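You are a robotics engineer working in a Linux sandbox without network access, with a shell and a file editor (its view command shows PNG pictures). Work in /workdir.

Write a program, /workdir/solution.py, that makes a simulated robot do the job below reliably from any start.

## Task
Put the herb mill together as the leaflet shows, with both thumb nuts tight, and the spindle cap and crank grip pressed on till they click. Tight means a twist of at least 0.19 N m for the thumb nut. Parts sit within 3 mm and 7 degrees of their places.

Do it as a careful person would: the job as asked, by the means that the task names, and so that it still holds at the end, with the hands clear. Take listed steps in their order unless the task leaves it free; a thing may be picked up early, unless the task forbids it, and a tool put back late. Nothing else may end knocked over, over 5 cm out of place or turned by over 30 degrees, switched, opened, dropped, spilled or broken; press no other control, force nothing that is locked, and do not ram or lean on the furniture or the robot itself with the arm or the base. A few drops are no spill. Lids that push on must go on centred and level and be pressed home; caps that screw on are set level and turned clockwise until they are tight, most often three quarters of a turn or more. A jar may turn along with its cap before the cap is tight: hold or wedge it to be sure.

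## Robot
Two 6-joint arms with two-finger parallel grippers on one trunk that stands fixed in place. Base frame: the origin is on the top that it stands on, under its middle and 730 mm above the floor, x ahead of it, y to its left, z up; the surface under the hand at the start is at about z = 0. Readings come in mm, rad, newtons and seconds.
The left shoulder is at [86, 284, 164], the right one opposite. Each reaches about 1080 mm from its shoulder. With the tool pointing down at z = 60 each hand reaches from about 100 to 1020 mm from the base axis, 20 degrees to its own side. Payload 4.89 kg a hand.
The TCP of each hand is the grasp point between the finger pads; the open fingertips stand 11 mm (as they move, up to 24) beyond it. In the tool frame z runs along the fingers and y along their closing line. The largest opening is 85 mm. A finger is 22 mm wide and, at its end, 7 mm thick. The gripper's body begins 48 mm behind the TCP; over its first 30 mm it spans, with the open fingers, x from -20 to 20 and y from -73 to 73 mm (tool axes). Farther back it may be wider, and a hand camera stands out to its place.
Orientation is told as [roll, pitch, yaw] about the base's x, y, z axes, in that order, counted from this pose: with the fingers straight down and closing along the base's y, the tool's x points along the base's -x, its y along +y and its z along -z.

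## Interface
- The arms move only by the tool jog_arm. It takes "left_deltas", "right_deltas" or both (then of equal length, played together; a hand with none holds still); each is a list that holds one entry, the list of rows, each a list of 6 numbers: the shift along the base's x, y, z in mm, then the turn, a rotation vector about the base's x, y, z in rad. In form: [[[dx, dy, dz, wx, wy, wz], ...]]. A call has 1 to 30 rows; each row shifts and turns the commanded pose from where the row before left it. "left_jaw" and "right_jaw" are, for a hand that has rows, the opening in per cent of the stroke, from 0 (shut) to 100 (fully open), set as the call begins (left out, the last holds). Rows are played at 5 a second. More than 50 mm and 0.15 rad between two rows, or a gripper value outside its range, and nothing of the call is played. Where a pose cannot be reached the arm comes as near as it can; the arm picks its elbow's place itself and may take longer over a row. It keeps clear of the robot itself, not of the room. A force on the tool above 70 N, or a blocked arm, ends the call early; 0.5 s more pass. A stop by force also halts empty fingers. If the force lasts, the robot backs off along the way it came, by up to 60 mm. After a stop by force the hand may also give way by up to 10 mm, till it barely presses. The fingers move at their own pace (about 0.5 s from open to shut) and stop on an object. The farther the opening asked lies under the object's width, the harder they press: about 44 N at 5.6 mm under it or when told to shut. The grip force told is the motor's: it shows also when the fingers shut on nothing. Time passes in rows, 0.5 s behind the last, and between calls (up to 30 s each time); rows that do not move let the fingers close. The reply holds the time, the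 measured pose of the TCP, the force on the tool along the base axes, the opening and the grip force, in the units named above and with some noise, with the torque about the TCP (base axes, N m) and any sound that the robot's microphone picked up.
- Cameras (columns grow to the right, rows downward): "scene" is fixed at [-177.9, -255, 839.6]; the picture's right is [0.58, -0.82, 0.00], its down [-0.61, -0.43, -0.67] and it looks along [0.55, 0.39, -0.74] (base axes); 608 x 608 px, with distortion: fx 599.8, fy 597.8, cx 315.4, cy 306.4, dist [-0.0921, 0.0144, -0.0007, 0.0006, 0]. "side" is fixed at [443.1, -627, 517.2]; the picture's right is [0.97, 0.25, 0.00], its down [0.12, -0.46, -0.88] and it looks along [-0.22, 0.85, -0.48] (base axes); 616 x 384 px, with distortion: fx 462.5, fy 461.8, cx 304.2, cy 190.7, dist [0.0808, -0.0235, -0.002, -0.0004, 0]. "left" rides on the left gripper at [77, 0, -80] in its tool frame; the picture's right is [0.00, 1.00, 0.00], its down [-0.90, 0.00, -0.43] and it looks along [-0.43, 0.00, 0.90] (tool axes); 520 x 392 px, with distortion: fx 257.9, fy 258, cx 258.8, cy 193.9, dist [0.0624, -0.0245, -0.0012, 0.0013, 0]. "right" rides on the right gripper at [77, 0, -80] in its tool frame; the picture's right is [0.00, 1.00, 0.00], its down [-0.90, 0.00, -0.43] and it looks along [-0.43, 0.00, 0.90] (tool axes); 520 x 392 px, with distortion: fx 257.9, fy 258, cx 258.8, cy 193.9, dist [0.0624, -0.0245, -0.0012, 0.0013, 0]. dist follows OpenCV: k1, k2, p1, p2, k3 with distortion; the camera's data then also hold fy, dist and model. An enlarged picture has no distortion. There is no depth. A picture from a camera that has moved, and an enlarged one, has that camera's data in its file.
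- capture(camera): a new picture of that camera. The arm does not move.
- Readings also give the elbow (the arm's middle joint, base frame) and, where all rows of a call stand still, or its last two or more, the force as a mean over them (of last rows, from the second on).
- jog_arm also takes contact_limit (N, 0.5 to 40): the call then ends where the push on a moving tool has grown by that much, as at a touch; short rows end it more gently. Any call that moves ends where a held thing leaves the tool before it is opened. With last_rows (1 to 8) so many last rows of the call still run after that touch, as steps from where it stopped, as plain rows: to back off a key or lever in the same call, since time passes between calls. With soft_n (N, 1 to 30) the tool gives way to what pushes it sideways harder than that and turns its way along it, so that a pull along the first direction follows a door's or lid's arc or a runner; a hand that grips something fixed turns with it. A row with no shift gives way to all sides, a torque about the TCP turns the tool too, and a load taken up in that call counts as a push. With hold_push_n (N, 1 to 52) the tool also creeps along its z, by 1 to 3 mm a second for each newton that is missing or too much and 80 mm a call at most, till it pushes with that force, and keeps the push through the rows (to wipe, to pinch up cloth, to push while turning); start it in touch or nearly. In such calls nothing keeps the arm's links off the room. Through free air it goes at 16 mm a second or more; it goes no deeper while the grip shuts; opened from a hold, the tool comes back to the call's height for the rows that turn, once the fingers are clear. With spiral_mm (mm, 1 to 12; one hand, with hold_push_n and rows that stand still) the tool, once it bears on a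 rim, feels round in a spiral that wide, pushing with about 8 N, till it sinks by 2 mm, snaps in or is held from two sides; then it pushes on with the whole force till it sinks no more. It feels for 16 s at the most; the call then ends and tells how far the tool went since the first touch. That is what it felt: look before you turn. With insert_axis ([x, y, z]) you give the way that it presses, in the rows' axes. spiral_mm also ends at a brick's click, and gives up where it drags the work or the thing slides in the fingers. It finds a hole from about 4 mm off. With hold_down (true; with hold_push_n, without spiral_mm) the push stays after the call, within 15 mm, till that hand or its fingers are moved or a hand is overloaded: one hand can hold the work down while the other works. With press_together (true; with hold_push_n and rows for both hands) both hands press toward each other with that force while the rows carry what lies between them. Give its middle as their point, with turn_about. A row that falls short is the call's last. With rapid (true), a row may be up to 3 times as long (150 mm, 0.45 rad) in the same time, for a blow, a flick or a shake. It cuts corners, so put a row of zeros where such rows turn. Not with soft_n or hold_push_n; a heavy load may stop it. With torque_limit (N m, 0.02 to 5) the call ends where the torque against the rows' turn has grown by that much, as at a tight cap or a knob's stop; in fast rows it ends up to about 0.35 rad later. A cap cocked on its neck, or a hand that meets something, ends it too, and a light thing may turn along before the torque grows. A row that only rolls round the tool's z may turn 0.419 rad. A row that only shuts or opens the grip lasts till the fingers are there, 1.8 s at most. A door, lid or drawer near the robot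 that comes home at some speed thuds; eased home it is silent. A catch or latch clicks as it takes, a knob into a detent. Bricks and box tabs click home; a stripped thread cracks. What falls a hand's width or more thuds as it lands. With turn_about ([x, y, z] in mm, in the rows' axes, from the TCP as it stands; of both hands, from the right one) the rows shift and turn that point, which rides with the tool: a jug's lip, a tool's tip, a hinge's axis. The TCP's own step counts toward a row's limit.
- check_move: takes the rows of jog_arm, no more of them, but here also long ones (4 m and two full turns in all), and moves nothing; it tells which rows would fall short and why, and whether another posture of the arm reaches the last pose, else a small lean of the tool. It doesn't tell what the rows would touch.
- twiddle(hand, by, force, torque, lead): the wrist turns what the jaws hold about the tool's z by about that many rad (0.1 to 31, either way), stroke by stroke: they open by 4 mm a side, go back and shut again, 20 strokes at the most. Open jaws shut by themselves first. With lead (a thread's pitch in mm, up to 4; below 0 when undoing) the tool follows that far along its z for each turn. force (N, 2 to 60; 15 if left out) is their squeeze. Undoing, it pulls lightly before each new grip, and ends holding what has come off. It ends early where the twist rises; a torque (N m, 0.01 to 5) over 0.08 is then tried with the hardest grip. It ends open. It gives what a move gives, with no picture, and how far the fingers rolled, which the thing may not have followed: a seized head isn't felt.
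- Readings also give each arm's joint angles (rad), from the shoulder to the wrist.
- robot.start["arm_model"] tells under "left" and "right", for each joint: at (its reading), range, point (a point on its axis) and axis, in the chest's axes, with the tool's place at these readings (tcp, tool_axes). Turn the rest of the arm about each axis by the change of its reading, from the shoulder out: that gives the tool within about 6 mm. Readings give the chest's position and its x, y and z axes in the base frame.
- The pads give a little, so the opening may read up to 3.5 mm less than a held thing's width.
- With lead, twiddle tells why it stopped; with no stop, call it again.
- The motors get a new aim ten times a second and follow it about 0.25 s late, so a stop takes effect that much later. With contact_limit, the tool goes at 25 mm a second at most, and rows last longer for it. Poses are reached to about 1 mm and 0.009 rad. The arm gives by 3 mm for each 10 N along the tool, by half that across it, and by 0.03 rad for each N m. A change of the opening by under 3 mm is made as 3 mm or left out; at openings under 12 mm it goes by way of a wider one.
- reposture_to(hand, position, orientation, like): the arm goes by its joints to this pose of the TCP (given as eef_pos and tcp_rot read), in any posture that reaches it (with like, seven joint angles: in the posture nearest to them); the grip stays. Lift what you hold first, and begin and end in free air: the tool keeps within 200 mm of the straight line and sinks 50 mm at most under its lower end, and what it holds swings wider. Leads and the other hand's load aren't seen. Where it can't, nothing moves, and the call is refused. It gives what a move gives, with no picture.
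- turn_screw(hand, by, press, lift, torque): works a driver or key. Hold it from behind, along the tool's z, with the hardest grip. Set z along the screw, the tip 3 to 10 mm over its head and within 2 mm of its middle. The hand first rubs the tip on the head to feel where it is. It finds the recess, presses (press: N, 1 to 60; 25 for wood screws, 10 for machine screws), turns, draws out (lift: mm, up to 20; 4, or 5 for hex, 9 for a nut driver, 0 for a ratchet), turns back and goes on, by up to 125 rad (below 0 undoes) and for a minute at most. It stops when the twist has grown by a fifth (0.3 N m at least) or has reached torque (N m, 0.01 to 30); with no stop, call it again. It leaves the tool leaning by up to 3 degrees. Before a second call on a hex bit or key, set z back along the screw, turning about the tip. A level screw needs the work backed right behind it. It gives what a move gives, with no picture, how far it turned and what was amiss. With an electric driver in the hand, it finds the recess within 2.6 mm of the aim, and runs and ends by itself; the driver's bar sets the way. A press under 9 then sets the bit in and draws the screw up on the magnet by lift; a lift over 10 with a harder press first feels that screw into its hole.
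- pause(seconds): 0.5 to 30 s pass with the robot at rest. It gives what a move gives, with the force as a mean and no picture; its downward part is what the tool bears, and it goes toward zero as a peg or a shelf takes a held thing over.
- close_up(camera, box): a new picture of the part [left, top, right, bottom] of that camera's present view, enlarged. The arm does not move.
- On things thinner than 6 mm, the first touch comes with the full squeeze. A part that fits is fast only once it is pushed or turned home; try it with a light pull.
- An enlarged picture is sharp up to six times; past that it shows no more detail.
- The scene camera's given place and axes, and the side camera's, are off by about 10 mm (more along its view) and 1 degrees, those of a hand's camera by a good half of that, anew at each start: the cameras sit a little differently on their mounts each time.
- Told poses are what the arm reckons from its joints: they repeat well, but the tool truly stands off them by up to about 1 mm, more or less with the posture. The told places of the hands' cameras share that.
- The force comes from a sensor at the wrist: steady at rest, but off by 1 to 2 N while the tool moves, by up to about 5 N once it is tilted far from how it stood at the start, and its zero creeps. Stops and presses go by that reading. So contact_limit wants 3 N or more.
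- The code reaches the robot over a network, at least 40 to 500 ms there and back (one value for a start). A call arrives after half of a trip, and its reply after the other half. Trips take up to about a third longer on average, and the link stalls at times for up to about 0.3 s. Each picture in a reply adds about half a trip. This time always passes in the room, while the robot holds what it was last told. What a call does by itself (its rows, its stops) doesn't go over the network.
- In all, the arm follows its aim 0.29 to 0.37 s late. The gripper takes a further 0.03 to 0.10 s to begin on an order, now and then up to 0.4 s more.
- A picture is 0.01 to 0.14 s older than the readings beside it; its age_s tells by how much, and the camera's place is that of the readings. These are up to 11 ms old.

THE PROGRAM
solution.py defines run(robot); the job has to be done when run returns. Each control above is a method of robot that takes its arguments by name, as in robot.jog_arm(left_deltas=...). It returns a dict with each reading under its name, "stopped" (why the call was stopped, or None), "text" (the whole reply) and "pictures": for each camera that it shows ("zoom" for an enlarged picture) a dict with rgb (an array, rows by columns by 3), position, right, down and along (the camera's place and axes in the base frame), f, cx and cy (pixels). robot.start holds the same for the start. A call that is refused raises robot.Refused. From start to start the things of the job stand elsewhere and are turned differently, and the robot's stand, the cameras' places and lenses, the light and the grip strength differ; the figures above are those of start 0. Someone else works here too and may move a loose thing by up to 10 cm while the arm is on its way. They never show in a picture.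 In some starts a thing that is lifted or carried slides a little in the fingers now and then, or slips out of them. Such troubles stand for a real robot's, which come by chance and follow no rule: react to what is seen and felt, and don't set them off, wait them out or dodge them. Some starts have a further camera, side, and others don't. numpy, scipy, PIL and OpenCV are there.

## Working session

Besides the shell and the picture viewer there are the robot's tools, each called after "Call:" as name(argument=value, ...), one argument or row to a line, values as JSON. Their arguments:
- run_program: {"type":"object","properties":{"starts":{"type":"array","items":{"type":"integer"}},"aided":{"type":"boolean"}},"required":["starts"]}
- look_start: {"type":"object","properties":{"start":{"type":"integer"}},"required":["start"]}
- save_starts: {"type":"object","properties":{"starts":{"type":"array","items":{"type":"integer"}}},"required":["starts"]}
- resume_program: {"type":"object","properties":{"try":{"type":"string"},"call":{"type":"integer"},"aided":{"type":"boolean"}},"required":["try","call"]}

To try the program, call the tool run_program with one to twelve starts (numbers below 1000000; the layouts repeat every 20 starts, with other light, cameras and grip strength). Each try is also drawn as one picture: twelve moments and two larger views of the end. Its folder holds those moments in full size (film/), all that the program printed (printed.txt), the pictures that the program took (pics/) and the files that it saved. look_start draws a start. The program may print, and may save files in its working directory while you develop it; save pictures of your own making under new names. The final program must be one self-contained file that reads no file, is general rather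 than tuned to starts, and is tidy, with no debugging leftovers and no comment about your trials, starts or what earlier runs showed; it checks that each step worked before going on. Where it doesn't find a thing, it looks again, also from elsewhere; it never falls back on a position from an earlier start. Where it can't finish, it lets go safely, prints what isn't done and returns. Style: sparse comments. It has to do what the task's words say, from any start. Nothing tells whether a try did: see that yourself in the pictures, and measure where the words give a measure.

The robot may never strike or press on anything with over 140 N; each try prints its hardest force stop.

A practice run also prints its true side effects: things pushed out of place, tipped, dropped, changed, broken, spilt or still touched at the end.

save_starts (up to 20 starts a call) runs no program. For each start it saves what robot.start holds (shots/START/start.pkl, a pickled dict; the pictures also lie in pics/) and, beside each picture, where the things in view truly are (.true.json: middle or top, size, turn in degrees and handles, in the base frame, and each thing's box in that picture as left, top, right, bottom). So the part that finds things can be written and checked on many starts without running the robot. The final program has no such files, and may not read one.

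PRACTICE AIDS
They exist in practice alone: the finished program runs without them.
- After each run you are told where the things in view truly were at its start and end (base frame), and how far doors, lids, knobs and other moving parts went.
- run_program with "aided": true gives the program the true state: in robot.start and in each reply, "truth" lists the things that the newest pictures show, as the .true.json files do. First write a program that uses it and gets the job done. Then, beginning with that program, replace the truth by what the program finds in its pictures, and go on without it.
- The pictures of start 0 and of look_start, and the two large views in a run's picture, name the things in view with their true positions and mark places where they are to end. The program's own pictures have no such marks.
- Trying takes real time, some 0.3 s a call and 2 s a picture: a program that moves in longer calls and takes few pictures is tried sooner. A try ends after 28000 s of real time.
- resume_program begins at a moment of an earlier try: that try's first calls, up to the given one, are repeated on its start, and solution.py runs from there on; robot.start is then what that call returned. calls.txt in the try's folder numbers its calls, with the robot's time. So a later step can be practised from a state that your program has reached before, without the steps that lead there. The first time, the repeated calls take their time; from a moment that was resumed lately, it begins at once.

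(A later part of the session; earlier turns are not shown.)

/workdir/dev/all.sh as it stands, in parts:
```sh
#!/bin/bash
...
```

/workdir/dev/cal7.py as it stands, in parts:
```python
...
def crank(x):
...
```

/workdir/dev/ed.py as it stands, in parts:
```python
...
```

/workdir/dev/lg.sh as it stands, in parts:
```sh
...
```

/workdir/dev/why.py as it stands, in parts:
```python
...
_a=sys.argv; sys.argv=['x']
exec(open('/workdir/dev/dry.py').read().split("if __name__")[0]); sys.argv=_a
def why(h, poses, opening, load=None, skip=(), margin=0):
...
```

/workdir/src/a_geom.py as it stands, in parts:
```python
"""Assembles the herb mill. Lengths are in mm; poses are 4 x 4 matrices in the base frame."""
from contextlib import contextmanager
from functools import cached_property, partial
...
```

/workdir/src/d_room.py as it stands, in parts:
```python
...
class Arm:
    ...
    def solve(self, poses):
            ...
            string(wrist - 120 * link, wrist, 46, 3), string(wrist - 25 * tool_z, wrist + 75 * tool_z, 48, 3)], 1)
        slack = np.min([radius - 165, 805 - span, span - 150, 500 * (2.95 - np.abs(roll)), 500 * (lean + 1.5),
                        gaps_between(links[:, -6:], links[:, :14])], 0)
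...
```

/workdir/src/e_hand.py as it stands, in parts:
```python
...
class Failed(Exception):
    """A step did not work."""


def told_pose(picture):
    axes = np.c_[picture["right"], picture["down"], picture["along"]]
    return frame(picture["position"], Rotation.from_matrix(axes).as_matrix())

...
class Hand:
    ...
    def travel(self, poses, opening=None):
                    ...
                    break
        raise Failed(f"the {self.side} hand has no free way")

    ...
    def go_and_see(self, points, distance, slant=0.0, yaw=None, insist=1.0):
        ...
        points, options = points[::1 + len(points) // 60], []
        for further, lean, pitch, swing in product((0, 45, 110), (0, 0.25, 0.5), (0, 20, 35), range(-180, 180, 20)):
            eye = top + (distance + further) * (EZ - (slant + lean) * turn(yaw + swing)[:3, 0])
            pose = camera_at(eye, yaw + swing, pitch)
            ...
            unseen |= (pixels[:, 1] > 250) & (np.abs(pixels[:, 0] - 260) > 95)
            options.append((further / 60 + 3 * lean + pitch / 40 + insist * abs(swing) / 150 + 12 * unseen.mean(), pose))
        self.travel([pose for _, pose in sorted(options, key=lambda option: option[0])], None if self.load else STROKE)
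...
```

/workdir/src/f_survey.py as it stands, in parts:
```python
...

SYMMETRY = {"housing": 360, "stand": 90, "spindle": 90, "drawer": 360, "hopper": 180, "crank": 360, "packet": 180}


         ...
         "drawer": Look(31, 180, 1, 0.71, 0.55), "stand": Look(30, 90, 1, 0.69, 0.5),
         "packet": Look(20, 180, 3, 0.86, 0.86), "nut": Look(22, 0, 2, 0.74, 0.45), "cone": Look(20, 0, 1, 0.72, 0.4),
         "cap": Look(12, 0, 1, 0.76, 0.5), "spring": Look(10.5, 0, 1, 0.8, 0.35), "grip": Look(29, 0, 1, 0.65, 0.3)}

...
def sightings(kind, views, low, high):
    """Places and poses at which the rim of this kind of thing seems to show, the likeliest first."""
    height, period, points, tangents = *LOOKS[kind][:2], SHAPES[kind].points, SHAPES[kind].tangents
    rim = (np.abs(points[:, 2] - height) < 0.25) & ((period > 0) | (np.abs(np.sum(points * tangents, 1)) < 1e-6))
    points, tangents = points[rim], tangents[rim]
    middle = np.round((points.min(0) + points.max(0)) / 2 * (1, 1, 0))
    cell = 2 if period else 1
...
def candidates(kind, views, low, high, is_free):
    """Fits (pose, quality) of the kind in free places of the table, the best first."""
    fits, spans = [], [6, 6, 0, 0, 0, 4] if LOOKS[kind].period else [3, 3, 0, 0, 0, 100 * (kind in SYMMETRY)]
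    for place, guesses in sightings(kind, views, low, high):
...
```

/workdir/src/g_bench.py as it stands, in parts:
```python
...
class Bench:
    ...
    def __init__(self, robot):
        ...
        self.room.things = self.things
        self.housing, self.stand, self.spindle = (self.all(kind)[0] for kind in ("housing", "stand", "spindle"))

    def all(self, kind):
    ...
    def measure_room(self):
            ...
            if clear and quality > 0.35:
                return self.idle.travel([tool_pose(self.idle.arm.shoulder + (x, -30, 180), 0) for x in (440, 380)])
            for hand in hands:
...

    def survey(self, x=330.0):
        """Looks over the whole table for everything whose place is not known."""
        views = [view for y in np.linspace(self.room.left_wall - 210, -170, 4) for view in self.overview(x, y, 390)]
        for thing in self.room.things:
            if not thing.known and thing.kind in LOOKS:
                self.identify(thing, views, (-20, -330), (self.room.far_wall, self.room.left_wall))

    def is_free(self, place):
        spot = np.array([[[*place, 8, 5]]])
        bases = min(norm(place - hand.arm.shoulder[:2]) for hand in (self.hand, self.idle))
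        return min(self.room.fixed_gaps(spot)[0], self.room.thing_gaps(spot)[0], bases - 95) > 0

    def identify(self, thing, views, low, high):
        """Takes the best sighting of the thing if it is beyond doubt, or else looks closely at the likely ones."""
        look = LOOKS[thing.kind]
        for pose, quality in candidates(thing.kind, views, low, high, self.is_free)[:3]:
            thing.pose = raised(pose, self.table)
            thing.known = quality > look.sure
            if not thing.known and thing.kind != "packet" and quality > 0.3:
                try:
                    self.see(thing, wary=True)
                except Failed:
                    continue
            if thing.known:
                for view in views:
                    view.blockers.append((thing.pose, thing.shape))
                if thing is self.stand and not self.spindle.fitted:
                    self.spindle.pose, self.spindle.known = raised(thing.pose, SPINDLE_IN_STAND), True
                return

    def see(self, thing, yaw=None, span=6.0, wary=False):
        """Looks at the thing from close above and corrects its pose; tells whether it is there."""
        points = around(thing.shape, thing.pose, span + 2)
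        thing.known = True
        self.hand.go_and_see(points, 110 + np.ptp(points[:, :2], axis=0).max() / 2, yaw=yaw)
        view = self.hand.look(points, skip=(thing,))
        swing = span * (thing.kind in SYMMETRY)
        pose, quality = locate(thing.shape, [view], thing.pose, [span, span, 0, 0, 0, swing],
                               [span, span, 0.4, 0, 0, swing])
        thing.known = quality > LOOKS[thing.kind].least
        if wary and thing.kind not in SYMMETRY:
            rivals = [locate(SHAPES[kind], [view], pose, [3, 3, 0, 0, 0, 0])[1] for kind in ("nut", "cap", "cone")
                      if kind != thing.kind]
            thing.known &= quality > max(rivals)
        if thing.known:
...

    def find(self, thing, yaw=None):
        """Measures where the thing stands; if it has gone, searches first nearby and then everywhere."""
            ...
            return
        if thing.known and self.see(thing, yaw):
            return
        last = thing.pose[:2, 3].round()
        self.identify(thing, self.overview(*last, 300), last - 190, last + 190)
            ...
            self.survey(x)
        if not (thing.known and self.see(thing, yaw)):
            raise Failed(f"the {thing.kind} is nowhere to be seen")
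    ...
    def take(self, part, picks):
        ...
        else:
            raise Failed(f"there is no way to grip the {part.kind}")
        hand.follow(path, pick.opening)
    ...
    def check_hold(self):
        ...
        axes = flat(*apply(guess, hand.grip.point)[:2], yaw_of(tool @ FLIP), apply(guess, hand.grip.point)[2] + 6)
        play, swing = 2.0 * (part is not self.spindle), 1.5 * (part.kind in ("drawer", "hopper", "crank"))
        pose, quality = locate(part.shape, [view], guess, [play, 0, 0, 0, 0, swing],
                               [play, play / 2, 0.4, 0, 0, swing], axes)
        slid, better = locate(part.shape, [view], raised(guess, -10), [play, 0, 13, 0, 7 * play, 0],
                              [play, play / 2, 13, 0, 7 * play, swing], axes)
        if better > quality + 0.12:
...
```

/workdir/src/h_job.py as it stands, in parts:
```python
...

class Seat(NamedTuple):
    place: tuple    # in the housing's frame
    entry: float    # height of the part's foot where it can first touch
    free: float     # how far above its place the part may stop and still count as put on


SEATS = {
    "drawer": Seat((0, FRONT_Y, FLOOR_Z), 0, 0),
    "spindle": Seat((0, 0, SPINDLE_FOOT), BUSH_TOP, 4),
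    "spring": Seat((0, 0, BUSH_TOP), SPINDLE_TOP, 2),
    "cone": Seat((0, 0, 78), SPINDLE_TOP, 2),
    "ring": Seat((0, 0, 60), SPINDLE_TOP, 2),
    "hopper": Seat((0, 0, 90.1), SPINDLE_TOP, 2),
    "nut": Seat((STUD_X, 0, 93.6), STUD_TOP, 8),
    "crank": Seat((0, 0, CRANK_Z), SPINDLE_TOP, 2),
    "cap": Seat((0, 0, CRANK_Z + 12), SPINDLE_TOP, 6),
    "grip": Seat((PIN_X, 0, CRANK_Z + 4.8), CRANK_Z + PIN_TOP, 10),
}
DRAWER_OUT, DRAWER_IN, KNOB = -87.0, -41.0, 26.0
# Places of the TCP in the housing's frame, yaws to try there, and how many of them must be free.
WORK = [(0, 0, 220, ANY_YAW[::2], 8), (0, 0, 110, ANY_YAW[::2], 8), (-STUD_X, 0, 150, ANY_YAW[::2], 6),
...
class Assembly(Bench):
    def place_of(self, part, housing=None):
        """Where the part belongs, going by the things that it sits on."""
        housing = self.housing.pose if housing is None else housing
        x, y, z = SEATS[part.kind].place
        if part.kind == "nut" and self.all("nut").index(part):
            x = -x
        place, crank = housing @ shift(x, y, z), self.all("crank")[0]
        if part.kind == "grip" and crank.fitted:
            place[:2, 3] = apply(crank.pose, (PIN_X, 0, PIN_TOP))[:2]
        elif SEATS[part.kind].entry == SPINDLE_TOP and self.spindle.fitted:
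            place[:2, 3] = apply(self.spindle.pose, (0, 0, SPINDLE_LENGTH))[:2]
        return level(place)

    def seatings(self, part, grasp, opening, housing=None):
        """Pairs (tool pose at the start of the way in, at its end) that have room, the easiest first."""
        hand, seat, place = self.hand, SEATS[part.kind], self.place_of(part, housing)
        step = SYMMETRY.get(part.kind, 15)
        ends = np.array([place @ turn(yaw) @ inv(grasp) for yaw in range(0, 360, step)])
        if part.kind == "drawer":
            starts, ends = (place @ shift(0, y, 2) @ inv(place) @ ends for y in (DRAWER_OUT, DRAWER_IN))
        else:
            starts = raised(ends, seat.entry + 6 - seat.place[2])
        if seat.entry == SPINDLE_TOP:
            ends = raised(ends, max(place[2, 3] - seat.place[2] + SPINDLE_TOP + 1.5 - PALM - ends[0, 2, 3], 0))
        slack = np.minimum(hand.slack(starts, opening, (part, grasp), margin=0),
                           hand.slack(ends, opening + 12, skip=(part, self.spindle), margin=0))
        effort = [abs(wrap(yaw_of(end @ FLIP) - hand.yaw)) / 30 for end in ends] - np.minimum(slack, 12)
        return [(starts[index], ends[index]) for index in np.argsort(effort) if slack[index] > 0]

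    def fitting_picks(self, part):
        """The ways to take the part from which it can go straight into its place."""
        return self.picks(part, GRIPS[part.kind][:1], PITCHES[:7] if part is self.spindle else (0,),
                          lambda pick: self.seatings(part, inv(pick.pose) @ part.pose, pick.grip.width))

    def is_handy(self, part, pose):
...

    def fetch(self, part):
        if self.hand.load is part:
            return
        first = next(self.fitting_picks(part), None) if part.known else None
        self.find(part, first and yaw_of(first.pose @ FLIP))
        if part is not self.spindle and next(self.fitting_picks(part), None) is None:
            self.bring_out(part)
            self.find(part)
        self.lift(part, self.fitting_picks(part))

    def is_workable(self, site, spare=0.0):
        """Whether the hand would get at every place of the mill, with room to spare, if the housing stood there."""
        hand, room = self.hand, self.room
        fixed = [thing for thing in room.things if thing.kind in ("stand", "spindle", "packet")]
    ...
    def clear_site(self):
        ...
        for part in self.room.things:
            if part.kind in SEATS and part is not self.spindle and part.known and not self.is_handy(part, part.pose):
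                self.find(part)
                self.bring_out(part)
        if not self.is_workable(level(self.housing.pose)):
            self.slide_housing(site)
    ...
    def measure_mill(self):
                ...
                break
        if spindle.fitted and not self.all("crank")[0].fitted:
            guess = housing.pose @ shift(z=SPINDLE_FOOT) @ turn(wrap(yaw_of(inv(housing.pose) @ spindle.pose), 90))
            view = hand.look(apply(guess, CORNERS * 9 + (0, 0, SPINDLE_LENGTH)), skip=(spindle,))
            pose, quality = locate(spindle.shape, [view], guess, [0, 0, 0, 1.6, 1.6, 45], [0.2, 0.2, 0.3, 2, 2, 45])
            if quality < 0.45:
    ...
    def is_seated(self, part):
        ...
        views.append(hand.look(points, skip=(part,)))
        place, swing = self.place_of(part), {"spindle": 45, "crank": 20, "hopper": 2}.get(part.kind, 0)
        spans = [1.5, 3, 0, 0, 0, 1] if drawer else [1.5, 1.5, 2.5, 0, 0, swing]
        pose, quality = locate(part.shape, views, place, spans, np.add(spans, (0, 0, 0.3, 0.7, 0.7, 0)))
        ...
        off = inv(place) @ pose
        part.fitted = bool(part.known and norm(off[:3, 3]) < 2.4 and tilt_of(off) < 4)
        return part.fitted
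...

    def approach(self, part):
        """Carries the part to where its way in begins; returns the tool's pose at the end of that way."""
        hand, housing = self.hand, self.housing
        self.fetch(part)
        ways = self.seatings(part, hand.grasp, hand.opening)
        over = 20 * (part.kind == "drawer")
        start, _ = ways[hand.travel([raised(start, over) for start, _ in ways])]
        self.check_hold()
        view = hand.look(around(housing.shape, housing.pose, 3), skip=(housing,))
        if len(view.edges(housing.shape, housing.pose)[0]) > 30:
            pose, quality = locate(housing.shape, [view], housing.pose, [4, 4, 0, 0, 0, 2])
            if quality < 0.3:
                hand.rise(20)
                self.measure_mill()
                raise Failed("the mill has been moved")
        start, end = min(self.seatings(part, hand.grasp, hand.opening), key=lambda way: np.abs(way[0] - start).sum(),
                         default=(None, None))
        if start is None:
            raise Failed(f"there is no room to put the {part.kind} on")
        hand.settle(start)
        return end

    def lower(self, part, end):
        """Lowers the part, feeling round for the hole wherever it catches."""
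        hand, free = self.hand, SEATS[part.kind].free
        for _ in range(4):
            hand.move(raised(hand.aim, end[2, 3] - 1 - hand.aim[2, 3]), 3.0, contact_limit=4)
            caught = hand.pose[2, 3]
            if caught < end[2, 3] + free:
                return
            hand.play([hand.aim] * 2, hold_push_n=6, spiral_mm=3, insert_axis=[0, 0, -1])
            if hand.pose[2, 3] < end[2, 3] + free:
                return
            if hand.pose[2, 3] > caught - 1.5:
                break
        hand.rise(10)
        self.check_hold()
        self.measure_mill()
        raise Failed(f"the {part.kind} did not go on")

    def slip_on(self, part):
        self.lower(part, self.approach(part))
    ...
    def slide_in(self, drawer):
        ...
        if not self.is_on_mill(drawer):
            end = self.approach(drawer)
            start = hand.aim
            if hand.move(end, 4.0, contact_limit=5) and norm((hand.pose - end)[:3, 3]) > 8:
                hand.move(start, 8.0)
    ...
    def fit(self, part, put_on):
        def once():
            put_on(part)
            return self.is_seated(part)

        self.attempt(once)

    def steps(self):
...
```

View /workdir/v/m.png

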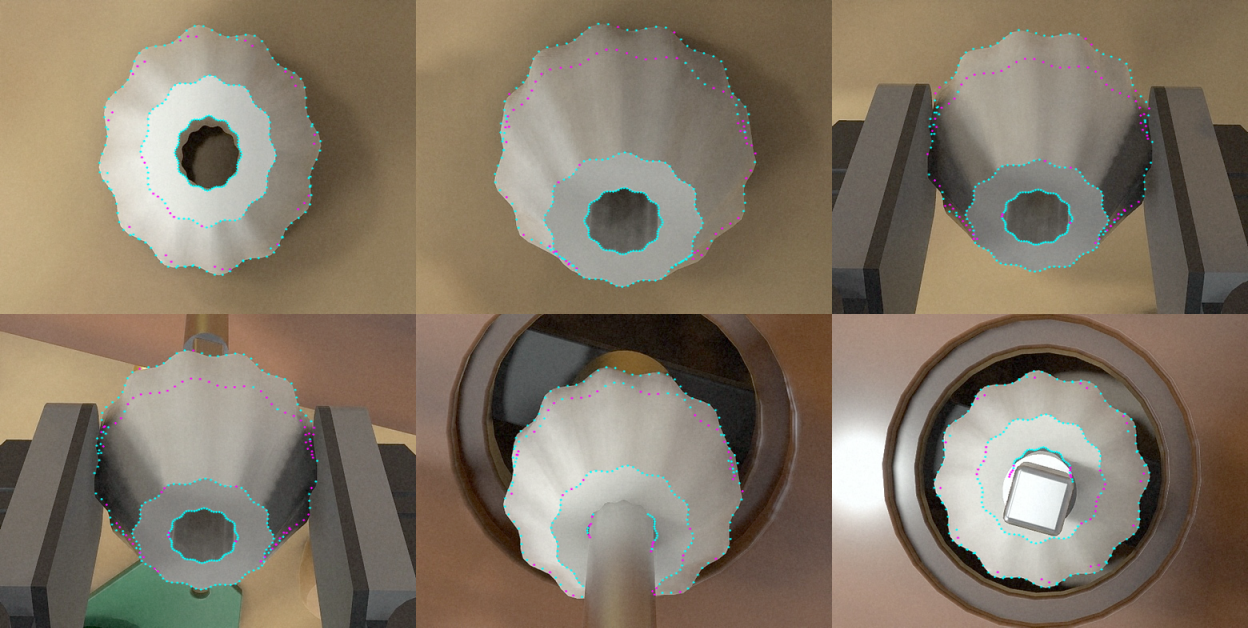

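```bash
cd /workdir && python3 - <<'E'
import sys; sys.path.insert(0,'/workdir/dev')
from ed import *
sub('d_room',("span - 150,","span - 158,"))
between('e_hand','        for further, lean, pitch, swing in product(','            eye = top','''        for further, (pitch, lean), swing in product((0, 45, 110), STANCES, range(-180, 180, 20)):
''')
sub('e_hand',("            options.append((further / 60 + 3 * lean + pitch / 40 + insist * abs(swing) / 150 + 12 * unseen.mean(), pose))",
"""            effort = further / 60 + 3 * abs(lean) + pitch / 40 + insist * abs(swing) / 150 + 12 * unseen.mean()
            options.append((effort, pose))"""),
("HUBS = ","STANCES = [(0, 0), (20, 0), (35, 0), (0, 0.25), (20, 0.25), (0, 0.5), (45, -0.25), (55, -0.5)]  # pitch, slant\nHUBS = "))
sub('f_survey',('''SYMMETRY = {"housing": 360, "stand": 90, "spindle": 90, "drawer": 360, "hopper": 180, "crank": 360, "packet": 180}
''','''SYMMETRY = {"housing": 360, "stand": 90, "spindle": 90, "drawer": 360, "hopper": 180, "crank": 360, "packet": 180,
            "cone": 30}
'''),
('''    height, period, points, tangents = *LOOKS[kind][:2], SHAPES[kind].points, SHAPES[kind].tangents
    rim = (np.abs(points[:, 2] - height) < 0.25) & ((period > 0) | (np.abs(np.sum(points * tangents, 1)) < 1e-6))
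    points, tangents = points[rim], tangents[rim]
''','''    height, period, shape = *LOOKS[kind][:2], SHAPES[kind]
    if not period:
        shape = turned([], [(radius, z) for radius, z, x in shape.rims if not x], 1.2)
    rim = np.abs(shape.points[:, 2] - height) < 0.25
    points, tangents = shape.points[rim], shape.tangents[rim]
'''),
("[3, 3, 0, 0, 0, 100 * (kind in SYMMETRY)]","[3, 3, 0, 0, 0, min(SYMMETRY.get(kind, 0) / 2, 100)]"))
sub('g_bench',
('''[tool_pose(self.idle.arm.shoulder + (x, -30, 180), 0) for x in (440, 380)]''','''[tool_pose(self.idle.arm.shoulder + (x, -60, 90), 0) for x in (330, 400)]'''),
('''        for thing in self.room.things:
            if not thing.known and thing.kind in LOOKS:
                self.identify(thing, views, (-20, -330), (self.room.far_wall, self.room.left_wall))
''','''        corners = (-20, -330), (self.room.far_wall, self.room.left_wall)
        for closely, thing in product((False, True), self.things):
            if not thing.known and thing.kind in LOOKS:
                self.identify(thing, views, *corners, closely)
'''),
('def identify(self, thing, views, low, high):','def identify(self, thing, views, low, high, closely=True):'),
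('if not thing.known and thing.kind != "packet" and quality > 0.3:','if closely and not thing.known and thing.kind != "packet" and quality > 0.3:'),
('swing = span * (thing.kind in SYMMETRY)','swing = 15 if thing.kind == "cone" else span * (thing.kind in SYMMETRY)'),
('''        if wary and thing.kind not in SYMMETRY:
            rivals = [locate(SHAPES[kind], [view], pose, [3, 3, 0, 0, 0, 0])[1] for kind in ("nut", "cap", "cone")
                      if kind != thing.kind]
''','''        if wary and not LOOKS[thing.kind].period:
            rivals = [locate(SHAPES[kind], [view], pose, [3, 3, 0, 0, 0, SYMMETRY.get(kind, 0) / 2])[1]
                      for kind in ("nut", "cap", "cone") if kind != thing.kind]
'''),
('''            raise Failed(f"there is no way to grip the {part.kind}")''','''            raise NoWay(f"there is no way to grip the {part.kind}")'''),
('''        play, swing = 2.0 * (part is not self.spindle), 1.5 * (part.kind in ("drawer", "hopper", "crank"))
''','''        play, swing = 1.5 * (part is not self.spindle), 1.5 * (part.kind in SYMMETRY)
        sag = 14 * (part.kind in ("drawer", "crank"))
'''),
('''[play, 0, 13, 0, 7 * play, 0],
                              [play, play / 2, 13, 0, 7 * play, swing], axes)''','''[sag / 7, 0, 13, 0, sag, 0],
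                              [play / 3, play / 3, 13, 0, sag, swing], axes)'''))
sub('e_hand',('''    """A step did not work."""
''','''    """A step did not work."""


class NoWay(Failed):
    """The arm cannot get there."""
'''),('raise Failed(f"the {self.side} hand has no free way")','raise NoWay(f"the {self.side} hand has no free way")'))
between('h_job','class Seat','DRAWER_OUT,','''class Seat(NamedTuple):
    place: tuple    # in the housing's frame
    top: float      # height of what the part goes over or into
    guided: float   # height of the part's foot from which on the spindle is inside it; 0 if it never is
    free: float     # how far above its place the part may stop and still count as put on


SEATS = {
    "drawer": Seat((0, FRONT_Y, FLOOR_Z), 0, 0, 0),
    "spindle": Seat((0, 0, SPINDLE_FOOT), BUSH_TOP, 0, 4),
    "spring": Seat((0, 0, BUSH_TOP), SPINDLE_TOP, 130, 2),
    "cone": Seat((0, 0, 78), SPINDLE_TOP, 130, 2),
    "ring": Seat((0, 0, 60), SPINDLE_TOP, 0, 2),
    "hopper": Seat((0, 0, 90.1), SPINDLE_TOP, 114, 2),
    "nut": Seat((STUD_X, 0, 93.6), STUD_TOP, 0, 8),
    "crank": Seat((0, 0, CRANK_Z), SPINDLE_TOP, 147, 2),
    "cap": Seat((0, 0, CRANK_Z + 12), SPINDLE_TOP, 0, 6),
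    "grip": Seat((PIN_X, 0, CRANK_Z + 4.8), CRANK_Z + PIN_TOP, 0, 10),
}
''')
between('h_job','    def place_of','    def fitting_picks','''    def place_of(self, part, housing=None):
        """Where the part belongs, going by the things that it sits on."""
        housing = self.housing.pose if housing is None else housing
        x, y, z = SEATS[part.kind].place
        if part.kind == "nut" and self.all("nut").index(part):
            x = -x
        place = housing @ shift(x, y, z)
        if part.kind == "grip" and self.crank.fitted:
            place[:2, 3] = apply(self.crank.pose, (PIN_X, 0, PIN_TOP))[:2]
        elif part.kind in ("crank", "cap") and self.spindle.fitted:
            place[:2, 3] = apply(self.spindle.pose, (0, 0, SPINDLE_LENGTH))[:2]
        return level(place)

    def seatings(self, part, grasp, opening, housing=None):
        """The ways in that have room, the easiest first; each is a list of tool poses."""
        hand, seat, place = self.hand, SEATS[part.kind], self.place_of(part, housing)
        ground, entry = place[2, 3] - seat.place[2], place.copy()
        if seat.guided and self.spindle.fitted:
            twist = wrap(yaw_of(inv(place) @ self.spindle.pose), 90) * (part is self.crank)
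            entry = flat(*apply(self.spindle.pose, (0, 0, SPINDLE_LENGTH))[:2], yaw_of(place) + twist, place[2, 3])
        if part.kind == "drawer":
            stages = [place @ shift(0, y, 2) for y in (DRAWER_OUT, DRAWER_IN)]
        else:
            stages = [(entry, seat.top + 6), *[(entry, seat.guided), (place, seat.guided - 6)] * bool(seat.guided)]
            stages = [raised(pose, height - seat.place[2]) for pose, height in stages] + [place]
        ways = np.array([np.array(stages) @ turn(yaw) @ inv(grasp) for yaw in range(0, 360, SYMMETRY.get(part.kind, 15))])
        if seat.top == SPINDLE_TOP:
            ways[..., 2, 3] = np.maximum(ways[..., 2, 3], ground + SPINDLE_TOP + 1.5 - PALM)
        slack = np.minimum(hand.slack(ways[:, 0], opening, (part, grasp), margin=0),
                           hand.slack(ways[:, -1], opening + 12, skip=(part, self.spindle), margin=0))
        effort = [abs(wrap(yaw_of(way[0] @ FLIP) - hand.yaw)) / 30 for way in ways] - np.minimum(slack, 12)
        return [ways[index] for index in np.argsort(effort) if slack[index] > 0]

''')
between('h_job','    def fetch','    def is_workable','''    def fetch(self, part):
        first = next(self.fitting_picks(part), None) if part.known else None
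        self.find(part, first and yaw_of(first.pose @ FLIP))
        try:
            self.lift(part, self.fitting_picks(part))
        except NoWay:
            if part is self.spindle:
                raise
            self.bring_out(part)
            self.find(part)
            self.lift(part, self.fitting_picks(part))

''')
sub('h_job',('if spindle.fitted and not self.all("crank")[0].fitted:','if spindle.fitted and not self.crank.fitted:'),
("[0, 0, 0, 1.6, 1.6, 45], [0.2, 0.2, 0.3, 2, 2, 45]","[0, 0, 0, 2.5, 2.5, 45], [0.2, 0.2, 0.3, 3, 3, 45]"),
('{"spindle": 45, "crank": 20, "hopper": 2}','{"spindle": 45, "crank": 20, "cone": 15, "hopper": 2}'),
("[1.5, 1.5, 2.5, 0, 0, swing]","[2, 2, 2.5, 0, 0, swing]"),
("norm(off[:3, 3]) < 2.4 and tilt_of(off) < 4","norm(off[:3, 3]) < 2.8 and tilt_of(off) < 4"))
between('h_job','    def approach','    def slip_on','''    def approach(self, part):
        """Carries the part to where its way in begins, and returns that way."""
        hand, housing = self.hand, self.housing
        if hand.load is not part:
            self.fetch(part)
        starts = [way[0] for way in self.seatings(part, hand.grasp, hand.opening)]
        aside = shift(*(20 * EZ - 8 * housing.pose[:3, 1]) * (part.kind == "drawer"))
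        start = starts[hand.travel([aside @ start for start in starts])]
        self.check_hold()
        view = hand.look(around(housing.shape, housing.pose, 3), skip=(housing,))
        if len(view.edges(housing.shape, housing.pose)[0]) > 60:
            if locate(housing.shape, [view], housing.pose, [4, 4, 0, 0, 0, 2])[1] < 0.3:
                hand.rise(20)
                self.measure_mill()
                raise Failed("the mill has been moved")
        ways = self.seatings(part, hand.grasp, hand.opening)
        if not ways:
            raise NoWay(f"there is no room to put the {part.kind} on")
        way = min(ways, key=lambda way: np.abs(way[0] - start).sum())
        hand.settle(way[0])
        return way

    def lower(self, part, way):
        """Lowers the part along its way, feeling round for the hole wherever it catches."""
        hand, low_enough = self.hand, way[-1][2, 3] + SEATS[part.kind].free
        for _ in range(4):
            path = [hand.aim]
            for stage in [*way[1:-1], raised(way[-1], -1)]:
                if stage[2, 3] < path[-1][2, 3]:
                    path += list(hand.line(path[-1], stage, 3.0))
            hand.play(path[1:], contact_limit=4)
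            caught = hand.pose[2, 3]
            if caught < low_enough:
                return
            hand.play([hand.aim] * 2, hold_push_n=6, spiral_mm=3, insert_axis=[0, 0, -1])
            if hand.pose[2, 3] < low_enough:
                return
            if hand.pose[2, 3] > caught - 1.5:
                break
            way = shift(*(hand.pose - way[np.argmin(np.abs(way[:, 2, 3] - caught))])[:2, 3]) @ way
        hand.rise(10)
        self.check_hold()
        self.measure_mill()
        raise Failed(f"the {part.kind} did not go on")

''')
sub('h_job',('''            end = self.approach(drawer)
            start = hand.aim
''','''            start, end = self.approach(drawer)
'''),
('''        def once():
            put_on(part)
''','''        def once():
            fell_on_mill = not part.known and norm((part.pose - self.place_of(part))[:2, 3]) < 15
            if fell_on_mill and self.is_seated(part):
                return True
            put_on(part)
'''))
sub('g_bench',('''        self.housing, self.stand, self.spindle = (self.all(kind)[0] for kind in ("housing", "stand", "spindle"))
''','''        self.housing, self.stand, self.spindle, self.crank = (
            self.all(kind)[0] for kind in ("housing", "stand", "spindle", "crank"))
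'''))
E
dev/all.sh 2 3 13 18; dev/mk.sh dev/log.py
```

```text
--- 2    clock 488 calls 231 cpu 15 site[ 27. -27.   0.] out:drawer>350,380 pitch:cap:25 out:cap>230,-100 pitch:spring:25 out:spring>440,350 

--- 3    clock 500 calls 240 cpu 23 site[ 56. 115.  24.] slow:choose_site::8 pitch:drawer:35 out:drawer>200,-100 out:nut>380,-40 pitch:nut:25 out:nut>320,380 pitch:cone:45 out:cone>470,-130 pitch:housing:15 

--- 13    clock 487 calls 231 cpu 19 site[-67. 132.   0.] pitch:ring:35 out:ring>320,170 pitch:drawer:25 out:drawer>290,260 pitch:cone:35 out:cone>410,200 pitch:housing:25 

--- 18    clock 536 calls 252 cpu 22 out:ring>350,200 pitch:drawer:15 out:drawer>290,-70 out:nut>200,-100 out:cone>470,110 pitch:spring:15 out:spring>470,-40 pitch:spindle:15 
```

Call:
run_program(
  starts=[6],
  aided=true,
)

```text
start 6: the program ran to its end; ended at 223 s after 178 calls; force stops 0; side effects: none; picture: runs/018_start6/film.png
truly, at the start (base frame, mm): mill housing middle [343.0, 179.0, 52.0], turned -94.0 degrees; catch drawer middle [387.0, 441.0, 19.0], turned 18.0 degrees; spindle middle [364.0, 327.0, 59.0], turned -62.0 degrees; burr spring middle [233.0, 117.0, 6.0], turned -133.0 degrees; cone burr middle [236.0, 213.0, 10.0], turned 178.0 degrees; ring burr middle [130.0, 154.0, 15.0], turned 84.0 degrees; hopper middle [409.0, -2.0, 21.0], turned -88.0 degrees; crank middle [132.0, -25.0, 10.0], turned -116.0 degrees; thumb nut middle [463.0, 187.0, 11.0], turned 20.0 degrees; thumb nut middle [204.0, -3.0, 11.0], turned -53.0 degrees; spindle cap middle [255.0, 14.0, 8.0], turned 52.0 degrees; crank grip middle [501.0, -159.0, 16.0], turned 109.0 degrees; cornflower tea packet middle [460.0, -222.0, 10.0], turned -90.0 degrees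; leaflet middle [619.0, 168.0, 133.0], turned -87.0 degrees; marigold tea packet middle [360.0, -222.0, 10.0], turned -90.0 degrees; spindle stand middle [364.0, 327.0, 15.0], turned -62.0 degrees
truly, at the end (base frame, mm): mill housing middle [343.0, 179.0, 52.0], turned -94.0 degrees; catch drawer middle [387.0, 441.0, 19.0], turned 18.0 degrees; spindle middle [364.0, 327.0, 59.0], turned -62.0 degrees; burr spring middle [233.0, 117.0, 6.0], turned -133.0 degrees; cone burr middle [236.0, 216.0, 10.0], turned 173.0 degrees; ring burr middle [291.0, -71.0, 15.0], turned 79.0 degrees; hopper middle [409.0, -2.0, 21.0], turned -88.0 degrees; crank middle [132.0, -25.0, 10.0], turned -116.0 degrees; thumb nut middle [463.0, 187.0, 11.0], turned 20.0 degrees; thumb nut middle [204.0, -3.0, 11.0], turned -53.0 degrees; spindle cap middle [255.0, 14.0, 8.0], turned 52.0 degrees; crank grip middle [501.0, -159.0, 16.0], turned 109.0 degrees; cream mailer back wall middle [412.0, -490.0, 2.0], turned to -0.0 degrees (shut 90.0, open 0.0); cream mailer middle [327.0, -490.0, 2.0], turned -90.0 degrees; cream mailer left back ear middle [411.0, -375.0, 2.0], turned to 0.0 degrees (shut 90.0, open 0.0); cream mailer lid middle [496.0, -490.0, 2.0], turned to -0.0 degrees (shut 90.0, open 0.0)
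truly, parts that move: cream mailer back wall turns from 90 (shut) to 0 (open) degrees: -0 at the start, -0 to -0 on the way, -0 at the end; cream mailer left back ear turns from 90 (shut) to 0 (open) degrees: 0 at the start, 0 to 0 on the way, 0 at the end; cream mailer lid turns from 90 (shut) to 0 (open) degrees: -0 at the start, -0 to -0 on the way, -0 at the end; cream mailer left lid wing turns from 90 (shut) to 0 (open) degrees: 0 at the start, 0 to 0 on the way, 0 at the end; cream mailer left inner wall turns from 90 (shut) to 0 (open) degrees: 0 at the start, 0 to 0 on the way, 0 at the end
Trying again: the cone slipped out of the fingers
Trying again: there is no way to grip the spring
Trying again: there is no way to grip the spring
Trying again: there is no way to grip the spring
Trying again: there is no way to grip the spring
Trying again: there is no way to grip the spring
Trying again: there is no way to grip the spring
Trying again: there is no way to grip the spring
Stopped while making room: there is no way to grip the spring. Not done: making room, fitting the drawer, fitting the spindle, fitting the spring, fitting the cone, fitting the ring, fitting the hopper, fitting the nut, fitting the nut, fitting the crank, fitting the cap, fitting the grip
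```

```bash
cd /workdir; dev/lg.sh 018 "== survey" 90 | grep -v "settle<\|follow<travel<overview"
```

```text
== survey 
 candidates housing 0.86@355,178 0.20@367,450 0.15@570,479 0.14@352,128
 candidates hopper 0.87@408,-2 0.27@145,155 0.26@70,3 0.15@382,450
 candidates ring 0.87@130,154 0.46@375,456 0.43@348,-220 0.37@471,-220
 candidates crank 0.84@146,5 0.53@505,-161 0.51@255,14 0.28@233,209
 candidates drawer 0.77@395,415 0.52@377,-293 0.48@220,-212 0.37@492,-220
 candidates stand 0.78@363,326 0.43@441,-224 0.40@66,2 0.36@404,551
 candidates packet 0.96@359,-222 0.94@458,-222 0.93@259,-222 0.63@385,-222
 candidates packet 0.94@458,-222 0.93@259,-222 0.55@662,-96 0.49@289,-222
 candidates packet 0.93@259,-222 0.55@662,-96 0.49@289,-222 0.47@637,-93
 candidates nut 0.89@204,-2 0.85@463,187 0.60@257,11 0.50@402,402
 candidates nut 0.85@463,187 0.60@257,11 0.55@500,-160 0.50@402,402
 candidates cone 0.77@235,214 0.47@253,14 0.34@401,398 0.30@500,-161
 candidates cap 0.87@254,14 0.60@404,400 0.54@504,-162 0.20@25,541
 candidates spring 0.68@404,397 0.65@232,117 0.54@502,-164 0.29@20,541
 candidates grip 0.64@499,-159 0.45@401,398 0.27@592,-260 0.15@31,535
 candidates spring 0.68@404,397 0.65@232,117 0.54@502,-164 0.29@20,541
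#38 t62 follow<travel<go_and_see l [458.8 342.3 65.2] [0 -0 -45] w85.1 g0 jaw=100 
 fit16 see<identify spring q0.52 d[-1 -0.2 -0 0 0 0 ] at [402.9 396.7 0.5] yaw 0.0
 fit17 see<identify nut q0.28 d[2.1 2 0 0 0 0 ] at [405 398.7 0.5] yaw 0.0
 fit18 see<identify cap q0.40 d[-0.6 1.8 0 0 0 0 ] at [402.3 398.4 0.5] yaw 0.0
 fit19 see<identify cone q0.17 d[-1.9 0.6 0 0 0 1.3] at [401 397.3 0.5] yaw 1.3
 candidates grip 0.64@499,-159 0.27@592,-260 0.18@76,18 0.15@31,535
#42 t70 follow<travel<go_and_see l [553.3 -214.1 88.3] [0 -0 -45] w85.1 g0 jaw=100 
 fit21 see<identify grip q0.82 d[0.7 -0.2 -0.3 0 0 0 ] at [500 -159.5 0.2] yaw 0.0
 fit22 see<identify nut q0.40 d[1.1 -0.4 0 0 0 0 ] at [501.1 -159.8 0.2] yaw 0.0
 fit23 see<identify cap q0.15 d[-1.3 0.7 0 0 0 0 ] at [498.7 -158.8 0.2] yaw 0.0
 fit24 see<identify cone q0.13 d[2.3 0.5 0 0 0 -5 ] at [502.3 -159 0.2] yaw -5.0
== clear_site 
#46 t75 follow<travel<go_and_see l [375.1 146.1 198.9] [0 20 -45] w85.1 g0 jaw=100 
 fit25 see<find housing q0.85 d[0.2 -0.1 -0.5 0 0 0 ] at [355.1 177.5 -0 ] yaw -94.3
#50 t79 follow<travel<go_and_see l [432 169.8 196.8] [0 -0 -5] w85.1 g0 jaw=100 
 fit26 measure_mill<clear_site housing q0.93 d[-0.1 0.3 -0.3 0 0 -0 ] at [355.4 177.6 -0.3] yaw -94.3
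== choose_site 
 -> [0 0 0 0 0 0]
#54 t84 follow<travel<go_and_see l [208.1 147.2 101.2] [0 0 -5] w85.1 g0 jaw=100 
 fit27 see<find ring q0.99 d[-0 -0.1 -0.3 0 0 0 ] at [130.2 154.2 0.2] yaw 0.0
== bring_out ring
#58 t87 follow<take<lift l [134.9 153.5 62.6] [-0 15 0] w66.2 g0 jaw=77.6 
 fit28 take<lift ring q0.89 d[-0.4 -0.3 0 0 0 0 ] at [129.8 153.9 0.2] yaw 0.0
#60 t89 take<lift<bring_out l [135.2 153.3 37.1] [-0 15 0] w66.2 g0 cl=7 
#64 t94 set_opening<take<lift l [134.7 153.5 36.3] [-0 15 0] w49.6 g28 jaw=0 
#65 t95 rise<lift<bring_out l [134.5 153.8 76.4] [-0 15 0] w48.8 g28 
 TRUTH ring [130.0, 153.0, 55.0] yaw 79.0 tilt 1 z [39.0, 70.0]
 fit29 check_hold<lift ring q0.87 d[-0.2 0.2 -0.9 0 0 0 ] at [129.9 153.9 39.5] yaw -0.0
 fit30 check_hold<lift ring q0.87 d[-0.1 0.2 9 0 0 0 ] at [129.9 153.9 39.4] yaw -0.0
== set_down 
#68 t100 follow<travel<set_down l [295.6 -70.6 61.5] [-0 15 0] w48.8 g29 
 TRUTH ring [291.0, -71.0, 40.0] yaw 79.0 tilt 1 z [24.0, 55.0]
#69 t103 set_down<bring_out<clear_site l [295.2 -70.3 37.2] [-0 15 0] w48.8 g27 cl=4 stopped in row 10 (left hand): TOUCH
 TRUTH ring [291.0, -71.0, 15.0] yaw 79.0 tilt 1 z [0.0, 31.0]
#70 t104 set_opening<let_go<set_down l [295.3 -70.3 37.3] [-0 15 0] w60.7 g0 jaw=71.5 
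#71 t106 rise<set_down<bring_out l [294.8 -70.3 66.6] [-0 15 0] w60.7 g0 
#73 t110 follow<travel<go_and_see l [312.2 213.3 82.3] [0 -0 0] w85.1 g0 jaw=100 
 fit31 see<find cone q0.85 d[0.1 -0.1 -0 0 0 0.5] at [235.3 213.5 0.5] yaw 19.1
== bring_out cone
#77 t114 follow<take<lift l [235.3 213.2 56.1] [0 -0 4] w47.4 g0 jaw=55.6 
 fit32 take<lift cone q0.74 d[-0.4 0.2 0 0 0 -0 ] at [234.9 213.5 0.5] yaw 19.0
#79 t116 take<lift<bring_out l [235.5 213.2 25.9] [0 -0 4] w47.4 g0 cl=7 
#83 t121 set_opening<take<lift l [235.6 213.3 26 ] [-0 -0 4] w31.4 g29 jaw=0 
#84 t122 rise<lift<bring_out l [235.8 213.1 66.1] [-0 -0 4] w0.0 g21 stopped in row 4 (left hand): the held thing left the tool; the commanded pose is now the measured one
 TRUTH cone [236.0, 216.0, 10.0] yaw 173.0 tilt 0 z [0.0, 20.0]
!! bring_out: the cone slipped out of the fingers
!! clear_site: the cone slipped out of the fingers
#85 t123 rise<back_off<run l [235.8 213.1 65.9] [-0 -0 4] w0.0 g21 
== clear_site 
#87 t126 follow<travel<go_and_see l [387.1 182.1 198.8] [-0 20 4] w85.1 g0 jaw=100 
 fit33 see<find housing q0.90 d[0.2 -0.2 -0.2 0 0 -0 ] at [355.1 177.4 -0.5] yaw -94.4
#91 t128 follow<travel<go_and_see l [400 181 174.9] [-0 20 4] w85.1 g0 jaw=100 
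 fit34 measure_mill<clear_site housing q0.91 d[-0.1 0.1 -0.1 0 0 -0 ] at [355.2 177.5 -0.6] yaw -94.4
== choose_site 
 -> [0 0 0 0 0 -0]
#95 t134 follow<travel<go_and_see l [479.9 402.9 64.3] [0 0 5] w85.1 g0 jaw=100 
 fit35 see<find spring q0.48 d[2.6 1.7 0 0 0 0 ] at [405.5 398.4 0.5] yaw 0.0
== bring_out spring
!! bring_out: there is no way to grip the spring
!! clear_site: there is no way to grip the spring
#98 t136 rise<back_off<run l [479.9 402.9 64.3] [-0 0 5] w85.1 g0 
== clear_site 
#100 t140 follow<travel<go_and_see l [387.5 182.1 198 ] [0 20 4] w85.1 g0 jaw=100 
```

```bash
cd /workdir && python3 - <<'E'
import sys; sys.path.insert(0,'/workdir/dev')
from ed import *
between('g_bench','    def survey','    def find(','''    def survey(self, x=330.0):
        """Looks over the whole table for everything whose place is not known."""
        views = [view for y in np.linspace(self.room.left_wall - 210, -170, 4) for view in self.overview(x, y, 390)]
        corners = (-20, -330), (self.room.far_wall, self.room.left_wall)
        for closely, thing in product((False, True), self.things):
            if not thing.known and thing.kind in LOOKS and not (closely and thing.kind == "packet"):
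                self.identify(thing, views, *corners, closely)

    def is_free(self, place):
        probe = string((*place, 6), (*place, 18), 4, 2)
        bases = min(norm(place - hand.arm.shoulder[:2]) for hand in (self.hand, self.idle))
        return min(self.room.fixed_gaps(probe[None])[0], self.room.thing_gaps(probe), bases - 95) > 0

    def identify(self, thing, views, low, high, closely=True):
        """Takes the best sighting of the thing if it is beyond doubt, or else looks closely at the likely ones."""
        look, best = LOOKS[thing.kind], (0.0, thing.pose)
        for pose, quality in candidates(thing.kind, views, low, high, self.is_free)[:4]:
            thing.pose = raised(pose, self.table)
            if quality > look.sure and not best[0]:
                best = 1.0, thing.pose
            elif closely and quality > 0.3 and best[0] < 0.7:
                with suppress(NoWay):
                    best = max(best, (self.inspect(thing, wary=True), thing.pose), key=lambda fit: fit[0])
        thing.known, thing.pose = best[0] > look.least, best[1]
        if thing.known:
            for view in views:
                view.blockers.append((thing.pose, thing.shape))
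            if thing is self.stand and not self.spindle.fitted:
                self.spindle.pose, self.spindle.known = raised(thing.pose, SPINDLE_IN_STAND), True

    def inspect(self, thing, yaw=None, wary=False):
        """Looks at the thing from close above and corrects its pose; returns the match."""
        points = around(thing.shape, thing.pose, 8)
        thing.known = True
        self.hand.go_and_see(points, 110 + np.ptp(points[:, :2], axis=0).max() / 2, yaw=yaw)
        view = self.hand.look(points, skip=(thing,))
        swing = 15 if thing.kind == "cone" else 6 * (thing.kind in SYMMETRY)
        thing.pose, quality = locate(thing.shape, [view], thing.pose, [6, 6, 0, 0, 0, swing], [6, 6, 0.4, 0, 0, swing])
        if wary and not LOOKS[thing.kind].period:
            for kind in {"nut", "cap", "cone"} - {thing.kind}:
                if locate(SHAPES[kind], [view], thing.pose, [3, 3, 0, 0, 0, SYMMETRY.get(kind, 0) / 2])[1] > quality:
                    return 0.0
        return quality

    def see(self, thing, yaw=None):
        thing.known = thing.known and self.inspect(thing, yaw) > LOOKS[thing.kind].least
        return thing.known

''')
sub('g_bench',("        if thing.known and self.see(thing, yaw):\n            return\n        last","        if self.see(thing, yaw):\n            return\n        last"),
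("            if thing.known and self.see(thing, yaw):","            if self.see(thing, yaw):"),
("if not (thing.known and self.see(thing, yaw)):","if not self.see(thing, yaw):"))
sub('a_geom',("import contextmanager","import contextmanager, suppress"))
sub('f_survey',('"cone": Look(20, 0, 1, 0.72, 0.4)','"cone": Look(20, 0, 1, 0.72, 0.5)'),('0.8, 0.35)','0.8, 0.45)'),('0.65, 0.3)','0.65, 0.4)'))
sub('h_job',('''            if part.kind in SEATS and part is not self.spindle and part.known and not self.is_handy(part, part.pose):
                self.find(part)
                self.bring_out(part)
''','''            if part.kind in SEATS and part is not self.spindle:
                if not part.known:
                    self.find(part)
                if not self.is_handy(part, part.pose):
                    self.find(part)
                    self.bring_out(part)
'''))
E
dev/mk.sh dev/log.py
```

```text
(no output)
```

Call:
run_program(
  starts=[6],
  aided=true,
)

```text
start 6: the program ran to its end; ended at 839 s after 475 calls; force stops 0; side effects: none; picture: runs/019_start6/film.png
truly, at the start (base frame, mm): mill housing middle [343.0, 179.0, 52.0], turned -94.0 degrees; catch drawer middle [387.0, 441.0, 19.0], turned 18.0 degrees; spindle middle [364.0, 327.0, 59.0], turned -62.0 degrees; burr spring middle [233.0, 117.0, 6.0], turned -133.0 degrees; cone burr middle [236.0, 213.0, 10.0], turned 178.0 degrees; ring burr middle [130.0, 154.0, 15.0], turned 84.0 degrees; hopper middle [409.0, -2.0, 21.0], turned -88.0 degrees; crank middle [132.0, -25.0, 10.0], turned -116.0 degrees; thumb nut middle [463.0, 187.0, 11.0], turned 20.0 degrees; thumb nut middle [204.0, -3.0, 11.0], turned -53.0 degrees; spindle cap middle [255.0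, 14.0, 8.0], turned 52.0 degrees; crank grip middle [501.0, -159.0, 16.0], turned 109.0 degrees; cornflower tea packet middle [460.0, -222.0, 10.0], turned -90.0 degrees; leaflet middle [619.0, 168.0, 133.0], turned -87.0 degrees; marigold tea packet middle [360.0, -222.0, 10.0], turned -90.0 degrees; spindle stand middle [364.0, 327.0, 15.0], turned -62.0 degrees
truly, at the end (base frame, mm): mill housing middle [337.0, 183.0, 52.0], turned -92.0 degrees; catch drawer middle [331.0, 183.0, 29.0], turned -92.0 degrees; spindle middle [349.0, 182.0, 103.0], turned -92.0 degrees; burr spring middle [349.0, 182.0, 72.0], turned -156.0 degrees; cone burr middle [349.0, 182.0, 88.0], turned 154.0 degrees; ring burr middle [349.0, 182.0, 75.0], turned 77.0 degrees; hopper middle [349.0, 183.0, 111.0], turned -92.0 degrees; crank middle [132.0, -25.0, 10.0], turned -116.0 degrees; thumb nut middle [351.0, 21.0, 11.0], turned -15.0 degrees; thumb nut middle [347.0, 120.0, 105.0], turned -49.0 degrees; spindle cap middle [255.0, 14.0, 8.0], turned 52.0 degrees; crank grip middle [501.0, -159.0, 16.0], turned 109.0 degrees; cream mailer back wall middle [412.0, -490.0, 2.0], turned to -0.0 degrees (shut 90.0, open 0.0); cream mailer middle [327.0, -490.0, 2.0], turned -90.0 degrees; cream mailer left back ear middle [411.0, -375.0, 2.0], turned to 0.0 degrees (shut 90.0, open 0.0); cream mailer lid middle [496.0, -490.0, 2.0], turned to -0.0 degrees (shut 90.0, open 0.0)
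truly, parts that move: cream mailer back wall turns from 90 (shut) to 0 (open) degrees: -0 at the start, -0 to -0 on the way, -0 at the end; cream mailer left back ear turns from 90 (shut) to 0 (open) degrees: 0 at the start, 0 to 0 on the way, 0 at the end; cream mailer lid turns from 90 (shut) to 0 (open) degrees: -0 at the start, -0 to -0 on the way, -0 at the end; cream mailer left inner wall turns from 90 (shut) to 0 (open) degrees: 0 at the start, 0 to 0 on the way, 0 at the end
Trying again: the ring slipped out of the fingers
Trying again: it did not check out
Trying again: the nut did not go on
Trying again: the nut did not go on
Trying again: the nut did not go on
Trying again: the nut did not go on
Trying again: the nut did not go on
Trying again: the nut did not go on
Stopped while fitting the nut: the nut did not go on. Not done: fitting the nut, fitting the crank, fitting the cap, fitting the grip
```

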